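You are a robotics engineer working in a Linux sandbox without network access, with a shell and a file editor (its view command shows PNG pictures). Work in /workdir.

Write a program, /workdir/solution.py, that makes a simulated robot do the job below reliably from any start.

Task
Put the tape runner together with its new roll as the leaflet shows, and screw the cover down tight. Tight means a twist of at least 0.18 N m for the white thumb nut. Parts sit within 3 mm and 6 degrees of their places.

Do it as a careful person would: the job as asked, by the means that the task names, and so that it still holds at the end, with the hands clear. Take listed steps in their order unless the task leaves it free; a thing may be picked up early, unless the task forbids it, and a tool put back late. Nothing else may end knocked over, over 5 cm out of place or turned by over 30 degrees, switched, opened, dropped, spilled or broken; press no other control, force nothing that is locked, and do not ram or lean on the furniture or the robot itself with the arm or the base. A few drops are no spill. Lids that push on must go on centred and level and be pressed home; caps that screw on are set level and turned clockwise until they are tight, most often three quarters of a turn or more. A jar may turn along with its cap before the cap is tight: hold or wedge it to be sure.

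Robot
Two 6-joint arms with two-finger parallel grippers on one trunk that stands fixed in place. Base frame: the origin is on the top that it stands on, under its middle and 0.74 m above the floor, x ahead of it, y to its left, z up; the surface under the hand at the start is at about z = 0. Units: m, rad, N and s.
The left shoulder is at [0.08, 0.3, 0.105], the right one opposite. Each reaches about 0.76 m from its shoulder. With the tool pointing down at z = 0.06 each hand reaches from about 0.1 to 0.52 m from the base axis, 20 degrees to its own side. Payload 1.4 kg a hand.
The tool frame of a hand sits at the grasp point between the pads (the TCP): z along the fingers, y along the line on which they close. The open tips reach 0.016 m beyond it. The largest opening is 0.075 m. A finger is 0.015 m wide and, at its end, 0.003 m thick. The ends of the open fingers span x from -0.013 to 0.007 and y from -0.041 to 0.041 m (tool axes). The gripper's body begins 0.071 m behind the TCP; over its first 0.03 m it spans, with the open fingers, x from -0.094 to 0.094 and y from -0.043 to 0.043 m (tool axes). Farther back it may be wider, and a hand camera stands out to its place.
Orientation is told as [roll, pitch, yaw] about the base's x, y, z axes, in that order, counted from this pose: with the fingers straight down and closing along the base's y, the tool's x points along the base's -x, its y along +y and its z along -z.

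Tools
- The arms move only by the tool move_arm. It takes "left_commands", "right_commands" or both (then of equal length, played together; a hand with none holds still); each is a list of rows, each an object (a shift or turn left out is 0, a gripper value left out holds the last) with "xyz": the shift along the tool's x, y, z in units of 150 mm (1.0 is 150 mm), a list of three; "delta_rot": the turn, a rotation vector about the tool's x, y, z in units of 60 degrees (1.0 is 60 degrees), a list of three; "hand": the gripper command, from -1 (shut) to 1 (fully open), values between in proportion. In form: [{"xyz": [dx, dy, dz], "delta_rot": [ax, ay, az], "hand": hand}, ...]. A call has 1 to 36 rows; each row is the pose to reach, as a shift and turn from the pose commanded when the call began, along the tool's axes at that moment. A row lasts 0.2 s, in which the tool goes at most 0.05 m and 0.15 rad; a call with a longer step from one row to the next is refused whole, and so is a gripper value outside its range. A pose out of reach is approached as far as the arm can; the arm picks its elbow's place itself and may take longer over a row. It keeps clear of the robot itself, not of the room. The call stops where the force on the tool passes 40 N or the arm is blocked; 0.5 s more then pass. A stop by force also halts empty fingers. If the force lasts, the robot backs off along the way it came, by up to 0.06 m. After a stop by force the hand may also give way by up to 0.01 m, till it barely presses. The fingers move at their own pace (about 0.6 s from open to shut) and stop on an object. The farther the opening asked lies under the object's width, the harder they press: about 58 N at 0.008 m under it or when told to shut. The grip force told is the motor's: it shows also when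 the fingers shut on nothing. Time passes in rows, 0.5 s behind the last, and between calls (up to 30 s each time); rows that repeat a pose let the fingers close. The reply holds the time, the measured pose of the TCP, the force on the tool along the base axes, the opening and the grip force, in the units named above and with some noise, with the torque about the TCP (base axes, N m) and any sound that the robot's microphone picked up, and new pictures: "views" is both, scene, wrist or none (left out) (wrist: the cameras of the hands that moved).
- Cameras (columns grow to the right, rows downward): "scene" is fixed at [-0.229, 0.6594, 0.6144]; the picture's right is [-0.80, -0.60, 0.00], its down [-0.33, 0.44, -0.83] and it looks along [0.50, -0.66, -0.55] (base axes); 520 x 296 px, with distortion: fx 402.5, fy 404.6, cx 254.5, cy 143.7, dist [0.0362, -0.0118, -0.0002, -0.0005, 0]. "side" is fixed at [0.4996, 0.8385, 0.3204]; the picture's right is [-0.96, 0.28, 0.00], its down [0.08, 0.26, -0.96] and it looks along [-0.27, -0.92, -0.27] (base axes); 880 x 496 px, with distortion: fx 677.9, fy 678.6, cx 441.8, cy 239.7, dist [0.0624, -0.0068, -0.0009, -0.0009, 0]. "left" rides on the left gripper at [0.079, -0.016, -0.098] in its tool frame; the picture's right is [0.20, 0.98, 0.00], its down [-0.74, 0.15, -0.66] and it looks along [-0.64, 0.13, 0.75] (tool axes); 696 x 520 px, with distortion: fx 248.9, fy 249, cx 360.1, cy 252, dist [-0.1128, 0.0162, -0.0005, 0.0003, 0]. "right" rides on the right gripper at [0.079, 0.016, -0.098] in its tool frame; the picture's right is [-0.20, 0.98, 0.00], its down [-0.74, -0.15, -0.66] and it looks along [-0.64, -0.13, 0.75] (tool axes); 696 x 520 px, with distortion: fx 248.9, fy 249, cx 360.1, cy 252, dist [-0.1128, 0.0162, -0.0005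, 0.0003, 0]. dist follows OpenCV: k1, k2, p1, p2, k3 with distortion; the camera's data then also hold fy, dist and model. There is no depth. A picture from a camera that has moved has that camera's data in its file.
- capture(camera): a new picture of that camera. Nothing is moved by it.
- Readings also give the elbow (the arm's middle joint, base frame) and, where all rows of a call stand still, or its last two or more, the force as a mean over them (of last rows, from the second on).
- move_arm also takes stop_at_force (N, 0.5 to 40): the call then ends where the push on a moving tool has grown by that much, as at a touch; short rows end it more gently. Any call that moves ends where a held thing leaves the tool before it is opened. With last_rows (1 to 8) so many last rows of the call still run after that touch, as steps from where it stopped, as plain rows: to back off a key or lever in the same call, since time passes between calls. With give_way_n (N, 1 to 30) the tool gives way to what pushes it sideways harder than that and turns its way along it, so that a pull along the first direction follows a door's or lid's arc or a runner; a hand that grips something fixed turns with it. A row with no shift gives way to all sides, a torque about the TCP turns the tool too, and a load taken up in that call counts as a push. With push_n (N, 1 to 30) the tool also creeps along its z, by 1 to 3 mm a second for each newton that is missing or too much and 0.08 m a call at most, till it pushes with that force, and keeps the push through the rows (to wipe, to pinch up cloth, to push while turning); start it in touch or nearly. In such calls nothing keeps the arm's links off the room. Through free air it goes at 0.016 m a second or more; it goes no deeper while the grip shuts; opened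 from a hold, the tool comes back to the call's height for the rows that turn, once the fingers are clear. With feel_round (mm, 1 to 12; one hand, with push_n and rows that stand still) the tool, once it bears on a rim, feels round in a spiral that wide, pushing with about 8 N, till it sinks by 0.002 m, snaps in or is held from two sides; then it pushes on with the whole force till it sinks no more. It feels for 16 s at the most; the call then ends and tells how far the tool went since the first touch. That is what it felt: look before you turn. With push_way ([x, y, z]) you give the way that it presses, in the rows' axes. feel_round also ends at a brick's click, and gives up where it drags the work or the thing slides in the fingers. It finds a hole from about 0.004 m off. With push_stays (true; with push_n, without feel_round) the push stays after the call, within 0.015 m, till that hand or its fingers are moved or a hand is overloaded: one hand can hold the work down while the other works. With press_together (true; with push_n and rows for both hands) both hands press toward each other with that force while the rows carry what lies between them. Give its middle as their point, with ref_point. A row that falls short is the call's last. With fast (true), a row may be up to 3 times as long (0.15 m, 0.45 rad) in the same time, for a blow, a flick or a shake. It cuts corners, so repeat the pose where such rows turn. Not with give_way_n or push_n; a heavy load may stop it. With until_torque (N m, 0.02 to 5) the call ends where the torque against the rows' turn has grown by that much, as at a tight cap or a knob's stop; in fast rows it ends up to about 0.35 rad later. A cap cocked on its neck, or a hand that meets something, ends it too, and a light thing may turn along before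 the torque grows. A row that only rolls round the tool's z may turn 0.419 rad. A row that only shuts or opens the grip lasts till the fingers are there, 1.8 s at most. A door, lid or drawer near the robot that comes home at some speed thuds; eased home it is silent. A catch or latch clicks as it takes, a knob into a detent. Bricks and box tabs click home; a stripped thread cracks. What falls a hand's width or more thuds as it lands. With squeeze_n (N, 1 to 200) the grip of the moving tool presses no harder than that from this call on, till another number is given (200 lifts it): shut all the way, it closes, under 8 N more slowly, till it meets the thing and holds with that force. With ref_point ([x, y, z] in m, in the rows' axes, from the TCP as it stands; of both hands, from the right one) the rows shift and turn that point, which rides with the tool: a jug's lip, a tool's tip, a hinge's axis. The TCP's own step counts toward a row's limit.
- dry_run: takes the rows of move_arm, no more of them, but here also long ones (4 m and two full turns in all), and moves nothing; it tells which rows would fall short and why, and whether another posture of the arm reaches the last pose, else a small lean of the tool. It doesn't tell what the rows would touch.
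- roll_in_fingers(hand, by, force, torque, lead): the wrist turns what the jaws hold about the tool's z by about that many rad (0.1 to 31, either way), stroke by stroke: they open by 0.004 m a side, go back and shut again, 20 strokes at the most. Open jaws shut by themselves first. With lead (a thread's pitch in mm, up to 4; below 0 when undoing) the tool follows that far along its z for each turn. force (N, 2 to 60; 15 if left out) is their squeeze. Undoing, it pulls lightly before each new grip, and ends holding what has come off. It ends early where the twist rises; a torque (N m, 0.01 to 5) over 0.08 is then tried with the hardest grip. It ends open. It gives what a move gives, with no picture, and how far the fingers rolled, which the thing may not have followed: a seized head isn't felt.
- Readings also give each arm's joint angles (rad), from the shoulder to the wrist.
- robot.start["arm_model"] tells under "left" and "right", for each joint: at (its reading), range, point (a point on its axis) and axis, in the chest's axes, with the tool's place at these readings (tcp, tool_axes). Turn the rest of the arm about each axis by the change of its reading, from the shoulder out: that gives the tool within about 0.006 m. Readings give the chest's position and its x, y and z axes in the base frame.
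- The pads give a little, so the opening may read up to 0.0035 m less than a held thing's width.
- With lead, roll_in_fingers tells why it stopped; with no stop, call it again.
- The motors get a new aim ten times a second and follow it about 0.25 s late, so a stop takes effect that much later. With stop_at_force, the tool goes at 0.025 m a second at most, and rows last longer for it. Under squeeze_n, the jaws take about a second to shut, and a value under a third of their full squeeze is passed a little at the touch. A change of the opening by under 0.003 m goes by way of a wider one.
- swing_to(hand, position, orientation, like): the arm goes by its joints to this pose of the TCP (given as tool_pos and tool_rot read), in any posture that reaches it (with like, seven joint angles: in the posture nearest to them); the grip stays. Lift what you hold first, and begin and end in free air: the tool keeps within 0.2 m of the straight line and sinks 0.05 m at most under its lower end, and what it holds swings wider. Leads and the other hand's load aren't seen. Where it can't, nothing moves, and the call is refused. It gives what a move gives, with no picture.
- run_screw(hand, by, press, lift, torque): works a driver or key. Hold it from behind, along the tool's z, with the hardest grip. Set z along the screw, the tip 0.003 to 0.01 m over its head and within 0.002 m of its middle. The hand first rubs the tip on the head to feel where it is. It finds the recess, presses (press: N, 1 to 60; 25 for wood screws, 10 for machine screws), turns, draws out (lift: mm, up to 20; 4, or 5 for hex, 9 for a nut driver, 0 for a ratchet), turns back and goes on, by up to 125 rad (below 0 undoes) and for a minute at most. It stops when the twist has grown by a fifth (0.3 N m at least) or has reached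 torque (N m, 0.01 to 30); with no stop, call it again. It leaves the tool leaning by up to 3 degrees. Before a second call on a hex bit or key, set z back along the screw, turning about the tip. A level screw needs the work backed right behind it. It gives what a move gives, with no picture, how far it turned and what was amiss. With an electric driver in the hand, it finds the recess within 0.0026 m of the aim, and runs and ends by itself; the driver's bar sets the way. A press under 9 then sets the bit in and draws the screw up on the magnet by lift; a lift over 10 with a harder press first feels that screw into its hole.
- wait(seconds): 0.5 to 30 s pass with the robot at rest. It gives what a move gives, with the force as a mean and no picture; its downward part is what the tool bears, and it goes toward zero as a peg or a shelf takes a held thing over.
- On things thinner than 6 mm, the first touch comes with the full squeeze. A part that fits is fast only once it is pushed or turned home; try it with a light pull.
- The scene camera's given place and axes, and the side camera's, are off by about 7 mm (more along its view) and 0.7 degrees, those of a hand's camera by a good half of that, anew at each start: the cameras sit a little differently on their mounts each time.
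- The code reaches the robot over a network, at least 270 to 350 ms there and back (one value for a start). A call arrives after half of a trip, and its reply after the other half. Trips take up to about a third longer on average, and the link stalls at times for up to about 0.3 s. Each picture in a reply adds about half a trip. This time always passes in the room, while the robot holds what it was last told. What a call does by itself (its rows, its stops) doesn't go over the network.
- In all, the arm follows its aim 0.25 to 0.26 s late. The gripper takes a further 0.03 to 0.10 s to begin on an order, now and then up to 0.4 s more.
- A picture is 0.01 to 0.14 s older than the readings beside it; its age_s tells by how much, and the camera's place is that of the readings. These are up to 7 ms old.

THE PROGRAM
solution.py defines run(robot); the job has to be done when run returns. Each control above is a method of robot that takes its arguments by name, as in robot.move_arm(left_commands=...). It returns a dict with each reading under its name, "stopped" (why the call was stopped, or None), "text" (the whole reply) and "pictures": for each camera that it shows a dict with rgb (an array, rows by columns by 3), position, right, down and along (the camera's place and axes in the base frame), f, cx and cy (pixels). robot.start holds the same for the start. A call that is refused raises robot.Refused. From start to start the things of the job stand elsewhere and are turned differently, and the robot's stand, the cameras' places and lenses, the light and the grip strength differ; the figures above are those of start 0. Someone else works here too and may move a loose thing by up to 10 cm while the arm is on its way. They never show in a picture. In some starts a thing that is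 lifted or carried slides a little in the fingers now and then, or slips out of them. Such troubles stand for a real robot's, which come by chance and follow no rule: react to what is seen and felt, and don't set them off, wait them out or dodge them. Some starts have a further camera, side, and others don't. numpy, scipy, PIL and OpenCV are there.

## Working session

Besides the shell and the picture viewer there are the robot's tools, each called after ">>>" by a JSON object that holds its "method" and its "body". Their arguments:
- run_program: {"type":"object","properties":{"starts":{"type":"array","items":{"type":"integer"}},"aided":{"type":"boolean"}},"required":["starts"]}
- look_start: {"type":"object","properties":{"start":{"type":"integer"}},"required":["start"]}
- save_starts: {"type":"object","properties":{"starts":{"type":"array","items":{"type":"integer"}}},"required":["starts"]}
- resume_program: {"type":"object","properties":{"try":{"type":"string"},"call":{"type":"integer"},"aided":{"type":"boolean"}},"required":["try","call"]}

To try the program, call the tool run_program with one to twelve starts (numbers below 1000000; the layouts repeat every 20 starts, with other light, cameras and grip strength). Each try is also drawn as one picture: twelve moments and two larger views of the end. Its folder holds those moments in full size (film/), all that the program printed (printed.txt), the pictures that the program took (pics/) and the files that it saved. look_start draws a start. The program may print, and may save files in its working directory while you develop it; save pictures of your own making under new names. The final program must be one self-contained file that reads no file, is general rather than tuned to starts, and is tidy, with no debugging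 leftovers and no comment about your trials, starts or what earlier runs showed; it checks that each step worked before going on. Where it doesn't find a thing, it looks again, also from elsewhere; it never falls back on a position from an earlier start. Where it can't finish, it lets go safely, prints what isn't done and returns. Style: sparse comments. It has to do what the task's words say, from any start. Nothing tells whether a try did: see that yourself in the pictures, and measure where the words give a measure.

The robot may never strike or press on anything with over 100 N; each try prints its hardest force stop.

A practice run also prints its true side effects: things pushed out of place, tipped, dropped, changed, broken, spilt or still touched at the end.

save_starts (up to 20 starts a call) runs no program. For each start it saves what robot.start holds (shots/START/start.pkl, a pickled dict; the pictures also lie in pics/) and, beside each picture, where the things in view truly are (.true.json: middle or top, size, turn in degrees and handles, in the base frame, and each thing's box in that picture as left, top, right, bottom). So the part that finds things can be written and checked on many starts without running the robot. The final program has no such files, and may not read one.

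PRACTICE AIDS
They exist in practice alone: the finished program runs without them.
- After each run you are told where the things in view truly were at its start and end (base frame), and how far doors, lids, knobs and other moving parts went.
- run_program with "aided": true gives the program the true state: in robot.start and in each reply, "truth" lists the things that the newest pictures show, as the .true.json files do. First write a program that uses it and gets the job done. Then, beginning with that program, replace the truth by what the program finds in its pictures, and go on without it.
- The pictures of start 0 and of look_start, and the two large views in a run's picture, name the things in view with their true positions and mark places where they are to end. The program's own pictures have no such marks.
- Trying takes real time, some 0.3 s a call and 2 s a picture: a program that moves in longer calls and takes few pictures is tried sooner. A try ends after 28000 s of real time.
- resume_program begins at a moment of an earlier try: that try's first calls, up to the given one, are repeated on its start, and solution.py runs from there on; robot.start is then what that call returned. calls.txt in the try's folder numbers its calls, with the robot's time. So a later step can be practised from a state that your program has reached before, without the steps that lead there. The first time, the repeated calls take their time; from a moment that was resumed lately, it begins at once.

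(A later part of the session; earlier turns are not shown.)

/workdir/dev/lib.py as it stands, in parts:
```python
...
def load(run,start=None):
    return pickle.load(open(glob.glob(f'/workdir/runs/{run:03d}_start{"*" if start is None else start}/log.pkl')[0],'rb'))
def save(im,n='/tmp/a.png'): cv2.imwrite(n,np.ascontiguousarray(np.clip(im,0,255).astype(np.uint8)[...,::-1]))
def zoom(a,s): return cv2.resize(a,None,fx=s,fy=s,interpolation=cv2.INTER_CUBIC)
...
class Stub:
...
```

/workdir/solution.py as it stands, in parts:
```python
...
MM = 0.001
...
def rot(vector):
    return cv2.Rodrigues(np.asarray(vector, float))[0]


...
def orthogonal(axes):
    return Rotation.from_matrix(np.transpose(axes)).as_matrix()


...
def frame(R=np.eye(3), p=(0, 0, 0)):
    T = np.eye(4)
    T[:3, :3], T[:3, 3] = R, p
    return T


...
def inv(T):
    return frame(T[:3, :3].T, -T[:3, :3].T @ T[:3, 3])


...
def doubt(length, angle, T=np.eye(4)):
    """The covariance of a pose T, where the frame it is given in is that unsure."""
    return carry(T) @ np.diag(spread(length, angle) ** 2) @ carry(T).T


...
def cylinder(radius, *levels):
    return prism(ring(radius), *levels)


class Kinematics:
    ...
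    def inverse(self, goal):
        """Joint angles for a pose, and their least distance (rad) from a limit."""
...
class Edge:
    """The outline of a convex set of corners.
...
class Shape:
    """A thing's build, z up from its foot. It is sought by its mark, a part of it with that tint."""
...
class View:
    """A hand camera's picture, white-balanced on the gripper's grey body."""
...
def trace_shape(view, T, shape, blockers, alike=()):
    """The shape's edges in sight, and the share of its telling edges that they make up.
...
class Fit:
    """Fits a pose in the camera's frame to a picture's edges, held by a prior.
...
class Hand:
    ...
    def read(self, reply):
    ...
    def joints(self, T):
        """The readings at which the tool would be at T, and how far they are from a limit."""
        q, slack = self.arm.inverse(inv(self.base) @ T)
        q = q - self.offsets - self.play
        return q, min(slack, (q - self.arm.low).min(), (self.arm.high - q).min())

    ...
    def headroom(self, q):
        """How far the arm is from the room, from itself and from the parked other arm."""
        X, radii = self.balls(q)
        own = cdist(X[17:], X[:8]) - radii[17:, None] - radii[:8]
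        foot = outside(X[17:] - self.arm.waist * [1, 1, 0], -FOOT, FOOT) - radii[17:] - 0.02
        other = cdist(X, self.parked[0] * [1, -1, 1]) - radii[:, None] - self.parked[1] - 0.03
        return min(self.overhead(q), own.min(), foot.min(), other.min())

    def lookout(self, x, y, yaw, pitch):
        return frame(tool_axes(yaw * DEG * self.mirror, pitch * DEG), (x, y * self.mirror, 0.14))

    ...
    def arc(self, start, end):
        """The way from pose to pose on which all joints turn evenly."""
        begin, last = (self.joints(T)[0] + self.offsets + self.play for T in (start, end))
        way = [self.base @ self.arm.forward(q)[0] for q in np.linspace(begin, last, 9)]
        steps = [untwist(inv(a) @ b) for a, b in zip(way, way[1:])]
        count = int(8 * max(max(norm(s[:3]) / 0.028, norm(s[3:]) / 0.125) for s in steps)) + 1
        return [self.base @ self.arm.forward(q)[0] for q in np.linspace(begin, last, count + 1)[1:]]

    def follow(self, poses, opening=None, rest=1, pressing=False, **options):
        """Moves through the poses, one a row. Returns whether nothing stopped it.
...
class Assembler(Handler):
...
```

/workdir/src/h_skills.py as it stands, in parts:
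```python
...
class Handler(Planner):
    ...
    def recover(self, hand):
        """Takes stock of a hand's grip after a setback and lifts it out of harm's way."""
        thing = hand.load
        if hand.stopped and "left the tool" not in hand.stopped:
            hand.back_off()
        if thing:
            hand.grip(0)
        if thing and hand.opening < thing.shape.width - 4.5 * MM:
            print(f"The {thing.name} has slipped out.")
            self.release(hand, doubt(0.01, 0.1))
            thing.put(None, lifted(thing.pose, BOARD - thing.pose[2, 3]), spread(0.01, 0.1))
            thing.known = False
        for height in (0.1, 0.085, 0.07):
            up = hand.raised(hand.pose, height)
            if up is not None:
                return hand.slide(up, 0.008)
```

View /workdir/runs/029_start201/film.png

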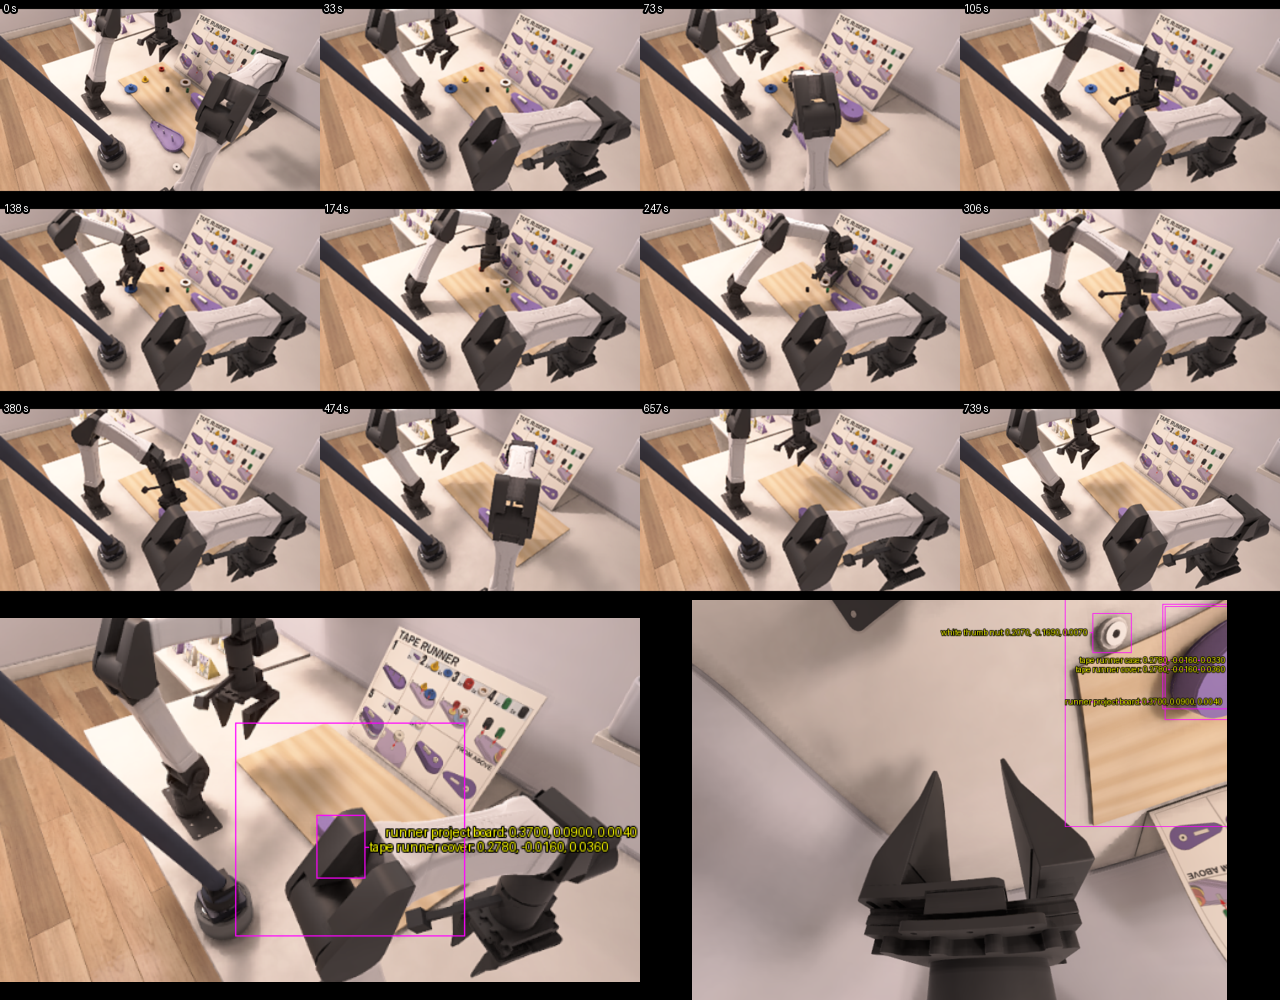

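```bash
cd /workdir; cp solution.py /tmp/solution_029.py; cp -r src /tmp/src_029; ls runs/029_start201; ls runs/029_start201/pics | tail -50 | tr '\n' ' '; wc runs/029_start201/calls.txt; tail -110 runs/029_start201/calls.txt | cut -c1-220
```

```text
calls.txt
film
film.png
pics
printed.txt
solution.py
352_left.json 352_left.png 355_right.json 355_right.png 358_left.json 358_left.png 362_right.json 362_right.png 365_left.json 365_left.png 368_right.json 368_right.png 371_left.json 371_left.png 374_right.json 374_right.png 376_right.json 376_right.png 379_right.json 379_right.png 381_right.json 381_right.png 385_right.json 385_right.png 387_right.json 387_right.png 389_right.json 389_right.png 393_left.json 393_left.png 395_left.json 395_left.png 398_right.json 398_right.png 401_left.json 401_left.png 404_right.json 404_right.png 407_left.json 407_left.png 410_right.json 410_right.png 414_left.json 414_left.png 417_right.json 417_right.png 419_right.json 419_right.png 422_right.json 422_right.png  382 1528 7724 runs/029_start201/calls.txt
273 486.4 s move_arm
274 488.7 s move_arm
275 490.0 s move_arm
276 492.3 s move_arm
277 496.4 s move_arm
278 496.7 s capture
279 501.9 s move_arm
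280 504.4 s move_arm
281 504.8 s capture
282 507.9 s move_arm
283 510.0 s move_arm
284 512.5 s move_arm
285 513.8 s move_arm
286 516.1 s move_arm
287 520.2 s move_arm
288 520.5 s capture
289 525.7 s move_arm
290 528.1 s move_arm
291 528.5 s capture
292 531.6 s move_arm
293 533.9 s move_arm
294 536.4 s move_arm
295 537.6 s move_arm
296 540.0 s move_arm
297 544.1 s move_arm
298 544.4 s capture
299 549.6 s move_arm
300 552.1 s move_arm
301 552.4 s capture
302 559.5 s move_arm
303 559.9 s capture
304 563.2 s move_arm
305 563.5 s capture
306 570.5 s move_arm
307 570.8 s capture
308 573.8 s move_arm
309 574.1 s capture
310 578.7 s move_arm
311 582.2 s move_arm
312 582.6 s capture
313 586.4 s move_arm
314 588.2 s move_arm
315 588.6 s capture
316 590.8 s move_arm
317 592.6 s move_arm
318 593.0 s capture
319 595.1 s move_arm
320 597.0 s move_arm
321 597.3 s capture
322 599.6 s move_arm
323 601.5 s move_arm
324 601.8 s capture
325 604.0 s move_arm
326 607.5 s move_arm
327 607.8 s capture
328 611.7 s move_arm
329 615.1 s move_arm
330 615.5 s capture
331 617.9 s move_arm
332 618.2 s capture
333 622.7 s move_arm
334 623.1 s capture
335 631.4 s move_arm
336 631.7 s capture
337 633.4 s move_arm
338 636.0 s move_arm
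339 639.1 s move_arm
340 639.5 s capture
341 645.1 s move_arm
342 645.4 s capture
343 649.9 s move_arm
344 650.2 s capture
345 654.2 s move_arm
346 656.8 s move_arm
347 657.1 s capture
348 659.6 s move_arm
349 660.0 s capture
350 663.8 s move_arm
351 667.4 s move_arm
352 667.7 s capture
353 671.5 s move_arm
354 673.4 s move_arm
355 673.7 s capture
356 675.9 s move_arm
357 677.7 s move_arm
358 678.1 s capture
359 680.2 s move_arm
360 682.0 s move_arm
361 682.4 s capture
362 684.6 s move_arm
363 686.5 s move_arm
364 686.9 s capture
365 689.1 s move_arm
366 692.5 s move_arm
367 692.9 s capture
368 697.1 s move_arm
369 700.6 s move_arm
370 701.0 s capture
371 703.5 s move_arm
372 703.8 s capture
373 708.7 s move_arm
374 711.0 s move_arm
375 711.3 s capture
376 719.8 s move_arm
377 722.1 s move_arm
378 728.3 s move_arm
379 729.5 s move_arm
380 735.5 s move_arm
381 736.8 s move_arm
382 739.3 s move_arm
```

```bash
cd /workdir; ls runs/029_start201/pics | grep png | tail -52 | tr '\n' ' '; cat runs/029_start201/pics/422_right.json
```

```text
253_left.png 258_left.png 261_right.png 263_right.png 265_right.png 274_right.png 276_right.png 280_right.png 283_left.png 285_left.png 288_right.png 292_left.png 295_right.png 298_left.png 301_right.png 304_left.png 308_right.png 311_left.png 318_right.png 322_left.png 329_right.png 332_left.png 340_right.png 343_left.png 346_left.png 348_left.png 350_left.png 352_left.png 355_right.png 358_left.png 362_right.png 365_left.png 368_right.png 371_left.png 374_right.png 376_right.png 379_right.png 381_right.png 385_right.png 387_right.png 389_right.png 393_left.png 395_left.png 398_right.png 401_left.png 404_right.png 407_left.png 410_right.png 414_left.png 417_right.png 419_right.png 422_right.png {"position": [0.1471, -0.1597, 0.1656], "right":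 [0.1003, 0.994, -0.044], "down": [0.8298, -0.0592, 0.5548], "along": [0.5489, -0.0921, -0.8307], "f": 248.9, "cx": 360.1, "cy": 252.0, "fy": 249.0, "dist": [-0.1128, 0.0162, -0.0005, 0.0003, 0], "model": "radial", "age_s": 0.04}
```

```bash
cd /workdir; cat dev/lib.py; python - <<'E'
import cv2,json,glob,numpy as np
fs=sorted(glob.glob('runs/029_start201/pics/*_right.png')+glob.glob('runs/029_start201/pics/*_left.png'))[-36:]
tiles=[]
for f in fs:
    j=json.load(open(f[:-4]+'.json'));im=cv2.imread(f)
    P=np.array([0.207,-0.169,0.01])-np.array(j['position']);X=np.array([j['right'],j['down'],j['along']])@P
    if X[2]<.03: continue
    x=X[:2]/X[2];r2=x@x;d=j['dist'];uv=x*(1+d[0]*r2+d[1]*r2*r2)*j['f']+[j['cx'],j['cy']]
    if not(0<uv[0]<im.shape[1] and 0<uv[1]<im.shape[0]): continue
    c=cv2.getRectSubPix(im,(100,100),tuple(uv));c=cv2.resize(c,(250,250),interpolation=cv2.INTER_CUBIC);cv2.putText(c,f.split('/')[-1][:-4],(3,15),0,.5,(0,0,255),1);tiles.append(c)
while len(tiles)%5: tiles.append(np.zeros((250,250,3),np.uint8))
cv2.imwrite('/tmp/a.png',np.vstack([np.hstack(tiles[i:i+5]) for i in range(0,len(tiles),5)]))
E
```

```text
import glob,pickle,os
for _f in sorted(glob.glob('/workdir/src/[a-y]_*.py')): exec(compile(open(_f).read(),_f,'exec'))
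def load(run,start=None):
    return pickle.load(open(glob.glob(f'/workdir/runs/{run:03d}_start{"*" if start is None else start}/log.pkl')[0],'rb'))
def save(im,n='/tmp/a.png'): cv2.imwrite(n,np.ascontiguousarray(np.clip(im,0,255).astype(np.uint8)[...,::-1]))
def zoom(a,s): return cv2.resize(a,None,fx=s,fy=s,interpolation=cv2.INTER_CUBIC)
def tile(ims,n):
    h=max(i.shape[0] for i in ims);w=max(i.shape[1] for i in ims)
    ims=[np.pad(i,((0,h-i.shape[0]),(0,w-i.shape[1]),(0,0))) for i in ims]
    while len(ims)%n: ims.append(ims[0]*0)
    return np.vstack([np.hstack(ims[i:i+n]) for i in range(0,len(ims),n)])
def crop(v,traces,size=300,label='',pad=8,raw=False):
    p=np.vstack([t.uv for t in traces]);c=(p.min(0)+p.max(0))/2;r=(p.max(0)-p.min(0)).max()/2+pad;s=size/2/r
    M=np.array([[-s,0,size/2+s*c[0]],[0,-s,size/2+s*c[1]]])
    im=np.clip(cv2.warpAffine(v.image,M,(size,size),flags=cv2.INTER_CUBIC),0,255).astype(np.uint8)
    for t in [] if raw else traces:
        off,w=v.find_edges(t.uv,t.normal,1.5,t.rule)
        for u,o,ww in zip(t.uv,off,w):
            cv2.circle(im,tuple(((M@np.r_[u,1])*16).astype(int)),16,((0,255,0) if t.telling else (0,255,255)) if ww>0 and abs(o)<.6 else (255,0,0),-1,cv2.LINE_AA,4)
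    cv2.putText(im,label,(2,12),0,.42,(0,0,0),3);cv2.putText(im,label,(2,12),0,.42,(255,255,255));return im
def pic(p):
    if not isinstance(p['rgb'],bytes): return p
    im=cv2.imdecode(np.frombuffer(p['rgb'],np.uint8),1);return {**p,'rgb':im[...,::-1].copy() if p.get('bgr') else im}
class Stub:
    def __init__(s,start): s.start=start
NAMES={'cover':'runner cover','case':'runner case','large wheel':'large','small wheel':'small','tape roll':'new tape','spool':'red','guide roller':'green','nose roller':'black','thumb nut':'nut','board':'board'}
def tru(truth,name):
    t=[x for x in truth if NAMES[name] in x['name']];return t[0] if t else None
def overlay(sc,hand,view,things=None,s=1):
    im=np.clip(zoom(view.image,s),0,255).astype(np.uint8)
    for t in things or [sc.board]+sc.things:
        if not t.known: continue
        for tr in trace_shape(view,inv(hand.pose@hand.mount)@t.pose,t.shape,sc.blockers(hand,t))[0]:
            off,w=view.find_edges(tr.uv,tr.normal,1.5,tr.rule)
            for u,o,ww in zip(tr.uv,off,w):
                cv2.circle(im,tuple((((u+.5)*s-.5)*16).astype(int)),12,((0,255,0) if tr.telling else (0,255,255)) if ww>0 and abs(o)<.8 else (255,0,0),-1,cv2.LINE_AA,4)
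    return np.ascontiguousarray(im[::-1,::-1])
_rec=open('/workdir/dev/rec.py').read()
exec(_rec[:_rec.index('class _Rec')])
class Run:
    def __init__(s,run,start=None):
        s.dir=os.path.dirname(glob.glob(f'/workdir/runs/{run:03d}_start{"*" if start is None else start}/log.pkl')[0])
        s.log=pickle.load(open(s.dir+'/log.pkl','rb'));s.states=pickle.load(open(s.dir+'/states.pkl','rb'))
        st=s.log[0][2];s.sc=Assembler(Stub(st))
        for h in s.sc.hands: h.lens=View(pic(st['pictures'][h.side]))
    def at(s,n):
        "state just before picture n is studied"
        _restore(s.sc,s.states[n]);side=s.log[n][1]['camera']
        return s.sc,s.sc.hands[side=='right'],View(pic(s.log[n][2]['pictures'][side]))
    def thing(s,name): return next(t for t in s.sc.things+[s.sc.board] if t.name.startswith(name))
    def show(s,n,name,size=400,pad=25,raw=False):
        sc,h,v=s.at(n);t=s.thing(name);f=sc.measure(h,v,t)
        tr=trace_shape(v,f.T,t.shape,sc.blockers(h,t))[0]
        if not tr: tr=trace_shape(v,f.T,t.shape,[])[0]
        return crop(v,tr,size,f'{n} q{f.quality:.2f} sc{f.score:.2f} sh{f.share:.2f} n{f.count}',pad,raw)
restore=_restore
```

View /tmp/a.png

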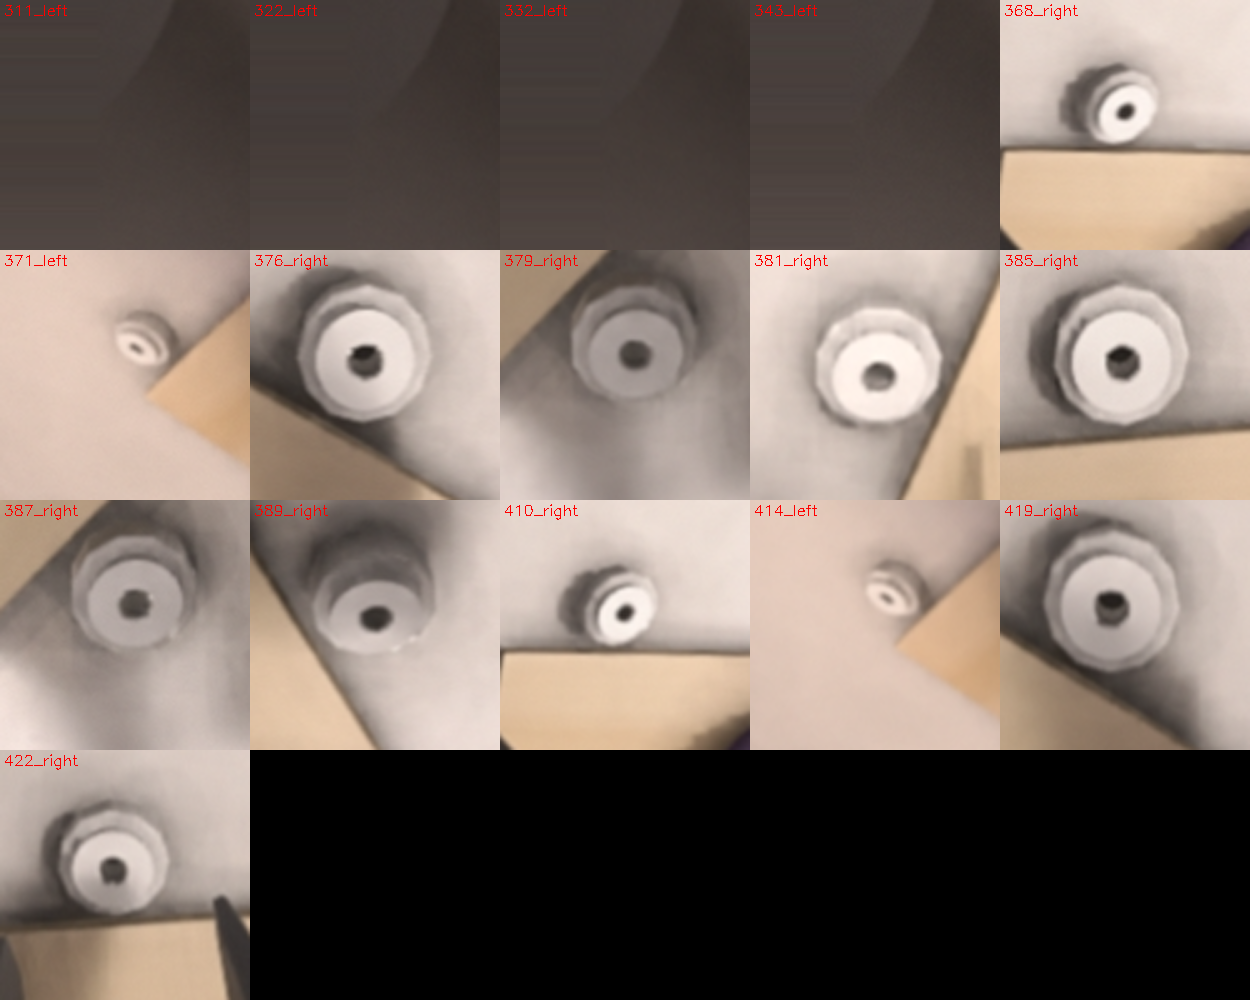

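>>> {"method": "save_starts", "body": {"starts": [201]}}

```text
shots/201: start.pkl, pics/000_scene.true.json, pics/000_right.true.json, pics/000_left.true.json, pics/000_side.true.json
```

```bash
cd /workdir; grep -h "has slipped out" runs/02[4-9]_*/printed.txt runs/02[4-9]_*/trace.txt 2>/dev/null >/dev/null; for d in runs/02[4-9]_*; do f=$d/trace.txt; [ -f $f ] || f=$d/printed.txt; s=$(grep -h "^The .* has slipped out" $f | sed 's/The //;s/ has slipped out.//' | tr '\n' ','); [ -n "$s" ] && echo $d $s; done; ls -d runs/02[4-9]_* | wc -l; sed -n 255,290p runs/029_start201/calls.txt | tr '\n' ';'; grep -h "out of reach" runs/02[6-8]_*/trace.txt | cut -c1-200 | head
```

```text
runs/024_start65 nose roller,
runs/024_start67 nose roller,
runs/025_start66 cover,cover,
runs/025_start69 case,
runs/027_start80 cover,
runs/027_start94 cover,
runs/028_start134 guide roller,
runs/028_start94 guide roller,
runs/029_start201 spool,thumb nut,
runs/029_start202 tape roll,
runs/029_start208 spool,
58
255 451.5 s move_arm;256 451.9 s capture;257 454.0 s move_arm;258 455.9 s move_arm;259 456.2 s capture;260 458.5 s move_arm;261 460.4 s move_arm;262 460.7 s capture;263 462.9 s move_arm;264 466.4 s move_arm;265 466.7 s capture;266 470.6 s move_arm;267 474.1 s move_arm;268 474.4 s capture;269 478.3 s move_arm;270 480.8 s move_arm;271 481.1 s capture;272 484.2 s move_arm;273 486.4 s move_arm;274 488.7 s move_arm;275 490.0 s move_arm;276 492.3 s move_arm;277 496.4 s move_arm;278 496.7 s capture;279 501.9 s move_arm;280 504.4 s move_arm;281 504.8 s capture;282 507.9 s move_arm;283 510.0 s move_arm;284 512.5 s move_arm;285 513.8 s move_arm;286 516.1 s move_arm;287 520.2 s move_arm;288 520.5 s capture;289 525.7 s move_arm;290 528.1 s move_arm;   182 mv l n16 at [344.  48. 155.] short [  0.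   -1.6 -51.6] [13.8 15.6  0.1] F[-3.1  2.1 -2.4] T-0.06 w13.4 out of reach  
Setback: the left hand was stopped: out of reach.
```

```bash
cd /workdir; cat > dev/x9.py <<'E'

import pickle
def run(robot):
    now=robot.start
    st=pickle.load(open('/workdir/shots/201/start.pkl','rb'))
    class R:
        start=st;Refused=robot.Refused
        def __getattr__(s,n): return getattr(robot,n)
    sc=Assembler(R())
    np.set_printoptions(precision=3,suppress=True,linewidth=200)
    for h in sc.hands: h.read(now);h.aim=h.reading
    print(now['text'][:900])
    h=sc.hands[0]
    print('q',h.q,'low',h.arm.low,'high',h.arm.high)
    goal=h.lookout(0.36,0.12,-30,-15)
    way=h.arc(h.pose,goal)
    for T in way: print(T[:3,3],h.joints(T),round(h.headroom(h.joints(T)[0]),3))
    h.follow(way);print(h.reply['text'][:900])
E
cat src/[a-y]_*.py dev/x9.py > solution.py; python - <<'E'
exec(open('/workdir/dev/lib.py').read())
import json
st=pickle.load(open('/workdir/shots/201/start.pkl','rb'));sc=Assembler(Stub(st))
np.set_printoptions(precision=3,suppress=True,linewidth=200)
for h in sc.hands:
    v=View(st['pictures'][h.side]);mount=inv(h.reading)@v.told
    for f in sorted(glob.glob(f'/workdir/runs/029_start201/pics/*_{h.side}.json')):
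        if not 283<=int(os.path.basename(f)[:3])<=362: continue
        j=json.load(open(f));T=frame(orthogonal([j[k] for k in ('right','down','along')]),j['position'])@inv(mount)
        print(os.path.basename(f),T[:3,3],*h.arm.inverse(T))
E
```

```text
283_left.json [0.373 0.27  0.14 ] [0.106 0.269 1.45  1.353 1.609 0.061] 0.18269028444783575
285_left.json [0.358 0.124 0.139] [ 0.552  0.229  1.5    1.173  1.607 -0.003] 0.3627351241419612
292_left.json [0.239 0.419 0.139] [-0.53  -0.109  1.865  1.324  1.612 -0.133] 0.21238816925409654
298_left.json [0.195 0.294 0.139] [ 0.119 -0.34   2.052  1.447  1.606 -0.09 ] 0.08900850875276389
304_left.json [0.288 0.104 0.139] [ 0.738  0.215  1.521  1.337  1.597 -0.084] 0.19895567549076598
311_left.json [0.135 0.423 0.038] [-0.946 -0.49   2.518  1.072  1.38  -1.378] 0.4642684946485163
322_left.json [0.134 0.421 0.039] [-0.943 -0.497  2.519  1.081  1.381 -1.371] 0.4553155141449936
332_left.json [0.134 0.424 0.039] [-0.959 -0.491  2.516  1.077  1.378 -1.385] 0.4588034199840043
343_left.json [0.136 0.422 0.039] [-0.939 -0.49   2.516  1.076  1.382 -1.367] 0.45970141704395284
346_left.json [0.128 0.429 0.1  ] [-1.234 -0.36   2.213  1.302  1.627  0.768] 0.23366694573633828
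348_left.json [-0.066  0.402  0.106] [-2.205 -0.327  2.18   1.288  1.626 -0.809] 0.24827629182464128
350_left.json [0.371 0.273 0.14 ] [0.101 0.268 1.452 1.361 1.611 0.062] 0.17472449103255072
352_left.json [0.36  0.127 0.139] [ 0.54   0.233  1.494  1.178  1.605 -0.011] 0.3575591734063497
358_left.json [0.238 0.421 0.139] [-0.536 -0.108  1.865  1.322  1.615 -0.133] 0.21347167715884807
288_right.json [ 0.355 -0.118  0.141] [0.551 0.243 1.474 1.193 1.577 0.034] 0.3431676630325817
295_right.json [ 0.251 -0.414  0.138] [-0.511 -0.074  1.836  1.324  1.588 -0.072] 0.21168438063461337
301_right.json [ 0.201 -0.289  0.141] [ 0.11  -0.307  2.025  1.451  1.583 -0.059] 0.08535058782092952
308_right.json [ 0.29  -0.102  0.14 ] [ 0.719  0.235  1.493  1.353  1.569 -0.059] 0.18271619033026165
318_right.json [ 0.29  -0.035  0.149] [ 0.853  0.257  1.423  1.226  1.556 -0.032] 0.3101961595837055
329_right.json [ 0.287 -0.035  0.149] [ 0.859  0.253  1.429  1.225  1.555 -0.032] 0.31092642111170377
340_right.json [ 0.291 -0.033  0.15 ] [ 0.854  0.266  1.41   1.228  1.553 -0.04 ] 0.3080894262309266
355_right.json [ 0.359 -0.117  0.139] [0.547 0.256 1.466 1.187 1.575 0.026] 0.3485377857377674
362_right.json [ 0.252 -0.415  0.14 ] [-0.512 -0.066  1.82   1.333  1.589 -0.072] 0.20280286997887464
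```

>>> {"method": "resume_program", "body": {"try": "029_start201", "call": 272, "aided": true}}

```text
start 201: the program ran to its end; ended at 490 s after 1 calls; force stops 0; side effects: none; picture: runs/031_start201/film.png
truly, at the start (base frame, m): tape runner case middle [0.212, -0.035, 0.031], turned -84.0 degrees; large drive wheel middle [0.244, 0.287, 0.021], turned -77.0 degrees; small drive wheel middle [0.337, 0.302, 0.021], turned 70.0 degrees; new tape roll middle [0.485, 0.158, 0.016], turned 4.0 degrees; red winding spool middle [0.458, 0.324, 0.016], turned 146.0 degrees; black nose roller middle [0.382, 0.171, 0.018], turned -33.0 degrees; green guide roller middle [0.456, 0.109, 0.018], turned -79.0 degrees; tape runner cover middle [0.445, -0.021, 0.031], turned -90.0 degrees; white thumb nut middle [0.164, -0.171, 0.007], turned 165.0 degrees; runner project board middle [0.37, 0.09, 0.004], turned -90.0 degrees; leaflet middle [0.633, 0.11, 0.133], turned -91.0 degrees
truly, at the end (base frame, m): tape runner case middle [0.278, -0.016, 0.033], turned -80.0 degrees; large drive wheel middle [0.285, -0.059, 0.026], turned -158.0 degrees; small drive wheel middle [0.276, -0.009, 0.026], turned 49.0 degrees; new tape roll middle [0.286, -0.06, 0.026], turned -61.0 degrees; red winding spool middle [0.276, -0.009, 0.026], turned 162.0 degrees; black nose roller middle [0.263, 0.065, 0.023], turned -84.0 degrees; green guide roller middle [0.274, 0.031, 0.023], turned -114.0 degrees; tape runner cover middle [0.278, -0.016, 0.036], turned -80.0 degrees; white thumb nut middle [0.207, -0.169, 0.007], turned 60.0 degrees; runner project board middle [0.37, 0.09, 0.004], turned -90.0 degrees; leaflet middle [0.633, 0.11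, 0.133], turned -91.0 degrees
, -0.205,  2.076,  1.147,  1.476, -0.77 ]), np.float64(0.3885665334970534)) -0.045
[0.262 0.402 0.108] (array([-0.404, -0.174,  2.035,  1.148,  1.483, -0.714]), np.float64(0.38816837483557953)) -0.045
[0.277 0.389 0.112] (array([-0.331, -0.143,  1.994,  1.148,  1.49 , -0.658]), np.float64(0.38777033911757)) -0.045
[0.292 0.374 0.115] (array([-0.259, -0.113,  1.953,  1.149,  1.497, -0.602]), np.float64(0.38737242780976877)) -0.045
[0.306 0.358 0.119] (array([-0.186, -0.082,  1.912,  1.149,  1.504, -0.545]), np.float64(0.3869746425384297)) -0.045
[0.319 0.34  0.122] (array([-0.113, -0.051,  1.871,  1.149,  1.511, -0.489]), np.float64(0.3865769850272238)) -0.045
[0.331 0.321 0.125] (array([-0.041, -0.021,  1.83 ,  1.15 ,  1.518, -0.433]), np.float64(0.3861794570481949)) -0.045
[0.341 0.3   0.128] (array([ 0.032,  0.01 ,  1.789,  1.15 ,  1.526, -0.377]), np.float64(0.38578206038384066)) -0.045
[0.35  0.277 0.13 ] (array([ 0.105,  0.041,  1.748,  1.151,  1.533, -0.321]), np.float64(0.3853847967990427)) -0.045
[0.357 0.253 0.132] (array([ 0.177,  0.071,  1.707,  1.151,  1.54 , -0.264]), np.float64(0.3849876680219644)) -0.045
[0.362 0.228 0.134] (array([ 0.25 ,  0.102,  1.666,  1.151,  1.547, -0.208]), np.float64(0.3845906757334798)) -0.045
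[0.365 0.202 0.136] (array([ 0.323,  0.132,  1.625,  1.152,  1.554, -0.152]), np.float64(0.3841938215649916)) -0.045
[0.365 0.175 0.138] (array([ 0.395,  0.163,  1.584,  1.152,  1.561, -0.096]), np.float64(0.38379710710488246)) -0.045
[0.364 0.148 0.139] (array([ 0.468,  0.194,  1.543,  1.152,  1.568, -0.04 ]), np.float64(0.38340053391409223)) -0.045
[0.36 0.12 0.14] (array([0.541, 0.224, 1.503, 1.153, 1.575, 0.016]), np.float64(0.38300410355176395)) -0.045
t: 490.1
left_tool_pos: [0.362, 0.12, 0.1376]
left_tool_rot: [-0.007, -0.258, -0.517]
left_wrist_force: [0.1, 0.9, -0.3]
left_torque: [-0.01, 0.04, 0.01]
left_grip_width: 0.0748
left_gripper_force: 0.1
left_joint angles: [0.534, 0.236, 0.0, 1.501, 1.148, 1.569, 0.017]
left_elbow: [0.1304, 0.2597, 0.3608]
right_tool_pos: [0.2218, -0.3344, 0.1405]
right_tool_rot: [-0.017, 0.028, -0.262]
right_wrist_force: [0.9, -0.8, 0.6]
right_torque: [-0.01, -0.01, 0.02]
right_grip_width: 0.0749
right_gripper_force: 0.0
right_joint angles: [-0.208, -0.211, 0.0, 1.958, 1.424, 1.587, 0.054]
right_elbow: [0.0246, -0.2925, 0.365]
left joints allow a turn about the tool's z of: [2.094, -2.094]
chest position: [0.0001, -0.0, 0.1049]
chest axes: [[1.0, 0.0, 0.0], [0.0, 1.0, 0.0], [0.0, 0.0, 1.0]]
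```

```bash
cd /workdir; python - <<'E'
import cv2,numpy as np
n='280_right 288_right 301_right 308_right 298_left 311_left 318_right 346_left 348_left'.split()
ims=[]
for k in n:
    im=cv2.imread(f'runs/029_start201/pics/{k}.png')[::-1,::-1].copy();im=cv2.resize(im,None,fx=.66,fy=.66,interpolation=cv2.INTER_AREA);cv2.putText(im,k,(3,15),0,.5,(0,0,255),1);ims.append(im)
cv2.imwrite('/tmp/a.png',np.vstack([np.hstack(ims[i:i+3]) for i in (0,3,6)]))
E
head -c 1500 runs/031_start201/printed.txt
```

```text
t: 484.2
left_tool_pos: [0.1071, 0.4356, 0.0554]
left_tool_rot: [-0.014, -0.162, -0.147]
left_wrist_force: [-0.2, -0.1, -0.6]
left_torque: [0.0, -0.01, -0.03]
left_grip_width: 0.0748
left_gripper_force: 0.0
left_joint angles: [-1.133, -0.482, 0.0, 2.445, 1.143, 1.41, -1.279]
left_elbow: [0.0164, 0.2084, 0.3407]
left hand out of reach, approached as far as the arm can: row 6 (row 6: the arm would meet the robot's body; short by 0.007 m and 0.07 rad)
right_tool_pos: [0.2219, -0.3344, 0.1405]
right_tool_rot: [-0.017, 0.028, -0.262]
right_wrist_force: [0.4, 0.8, -0.6]
right_torque: [-0.02, -0.02, 0.0]
right_grip_width: 0.0749
right_gripper_force: 0.2
right_joint angles: [-0.208, -0.211, 0.0, 1.958, 1.424, 1.587, 0.054]
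right_elbow: [0.0246, -0.2925, 0.365]
left joints allow a turn about the tool's z of: [0.0, -0.873]
chest position: [0.0001, -0.0, 0.1049]
chest axes: [[1.0, 0.0, 0.0], [0.0, 
q [-1.13  -0.481  2.445  1.144  1.412 -1.276] low [-2.583 -1.536  0.035 -1.536  0.035 -2.059] high [3.019 2.059 3.054 1.536 3.107 2.059]
[0.12  0.439 0.062] (array([-1.058, -0.45 ,  2.404,  1.144,  1.419, -1.22 ]), np.float64(0.39175618974407533)) -0.044
[0.134 0.441 0.068] (array([-0.985, -0.419,  2.363,  1.145,  1.426, -1.164]), np.float64(0.391357043627633)) -0.045
[0.149 0.441 0.074] (array([-0.913, -0.388,  2.322,  1.145,  1.433, -1.107]), np.float64(0.39095802956065273)) -0.045
[0.164 0.441 0.079] (array([-0.84 , -0.358,  2.281,  1.145,  1.44 , -1.051]), np.float64(0.3905591423964372)) 
```

View /tmp/a.png

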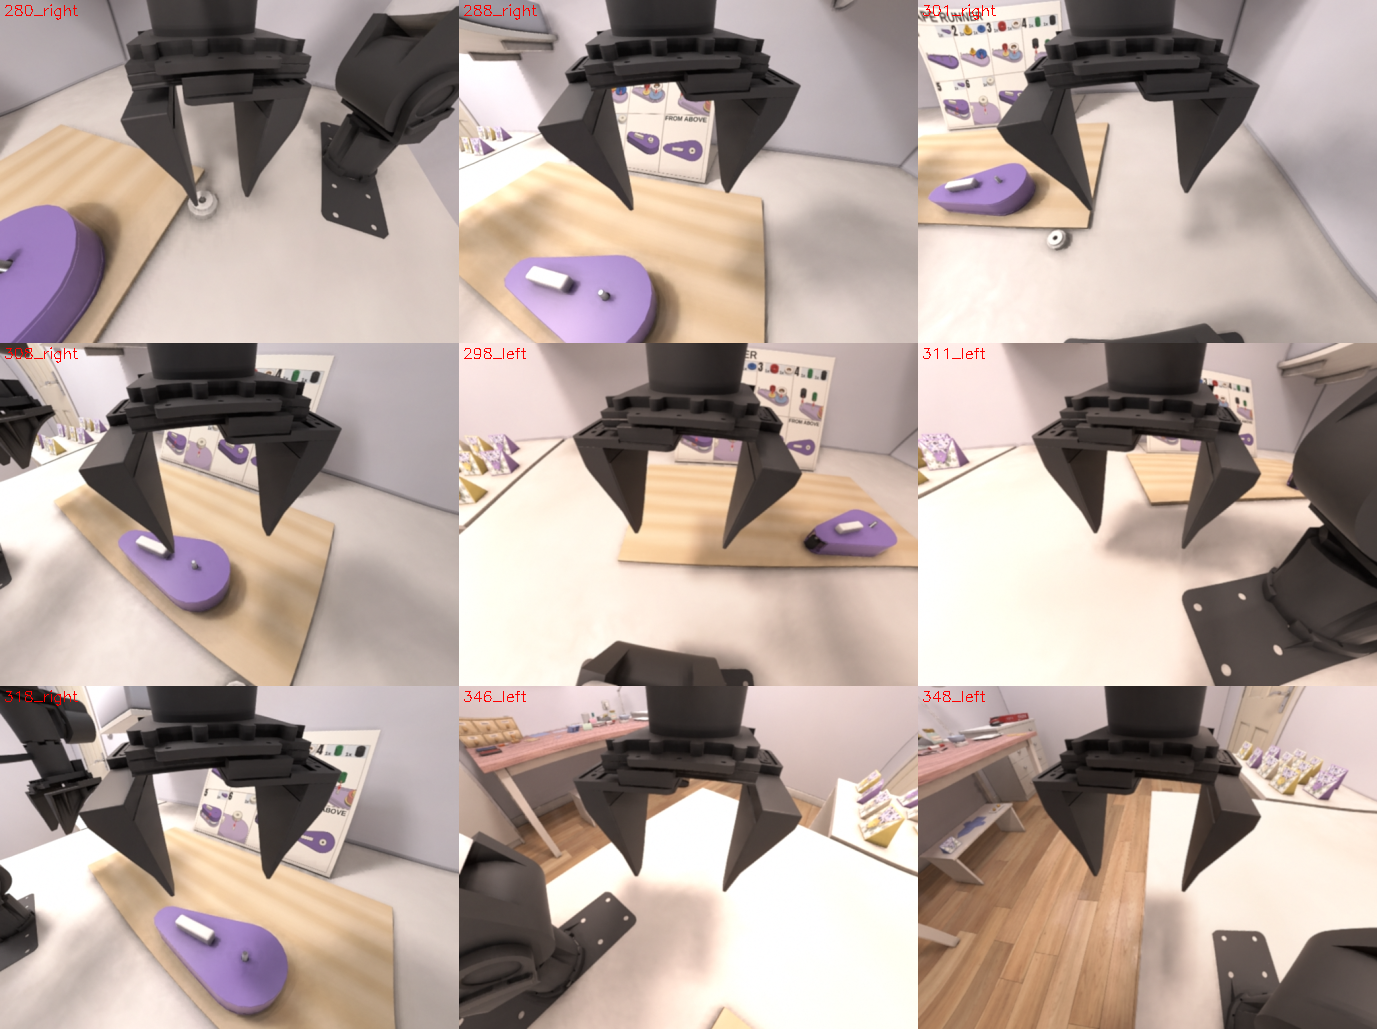

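```bash
cd /workdir; export OMP_NUM_THREADS=1; cp /tmp/solution_029.py solution.py
cat > /tmp/fitnut.py <<'E'
exec(open('/workdir/dev/lib.py').read())
import json
def view(f):
    j=json.load(open(f+'.json'));j['rgb']=cv2.imread(f+'.png')[...,::-1].copy();return View(j)
def nut(radius=13.8, collar=7.7, step=4, bore=3.4, height=14):
    head, foot = cylinder(radius, step, height), cylinder(collar, 0, step)
    return Shape([head, foot],
                 [Edge(head, white_edge, slop=0.1),
                  Edge(cylinder(bore, height), inner=darker, telling=2, facing=1),
                  Edge(cylinder(bore, 0), inner=darker, telling=2, facing=-1),
                  Edge(cylinder(radius, height), inner=any_edge, telling=0, facing=1),
                  Edge(cylinder(radius, step), inner=any_edge, telling=0, facing=-1),
                  Edge(cylinder(collar, 0), white_edge, any_edge, telling=2, facing=-1),
                  ],
                 cylinder(bore, height), pierced_white, (0, 0, 10.5), 2 * radius)
vs=[view('/workdir/runs/029_start201/pics/%d_right'%n) for n in (368,376,379,381,385,387,389,419,422)]
def fit(v,s):
    T=inv(v.told)@frame(rot([np.pi,0,0]),(0.207,-0.169,0.014))
    return Fit(v,T,doubt(6*MM,[.04,.04,.01]),lambda T:trace_shape(v,T,s,[]))
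if __name__=='__main__':
  for step in (3,4,5,6,7,8):
    print(step,[ (c,round(np.mean([fit(v,nut(collar=c,step=step)).score for v in vs]),3)) for c in (9.4,9.7,10,10.3,10.6,11)])
E
python /tmp/fitnut.py | sed 's/np.float64//g'
```

```text
3 [(9.4, (0.475)), (9.7, (0.521)), (10, (0.591)), (10.3, (0.569)), (10.6, (0.48)), (11, (0.406))]
4 [(9.4, (0.483)), (9.7, (0.55)), (10, (0.632)), (10.3, (0.588)), (10.6, (0.498)), (11, (0.42))]
5 [(9.4, (0.46)), (9.7, (0.538)), (10, (0.61)), (10.3, (0.563)), (10.6, (0.495)), (11, (0.411))]
6 [(9.4, (0.435)), (9.7, (0.531)), (10, (0.573)), (10.3, (0.523)), (10.6, (0.477)), (11, (0.426))]
7 [(9.4, (0.423)), (9.7, (0.534)), (10, (0.562)), (10.3, (0.489)), (10.6, (0.464)), (11, (0.447))]
8 [(9.4, (0.436)), (9.7, (0.541)), (10, (0.541)), (10.3, (0.468)), (10.6, (0.46)), (11, (0.448))]
```

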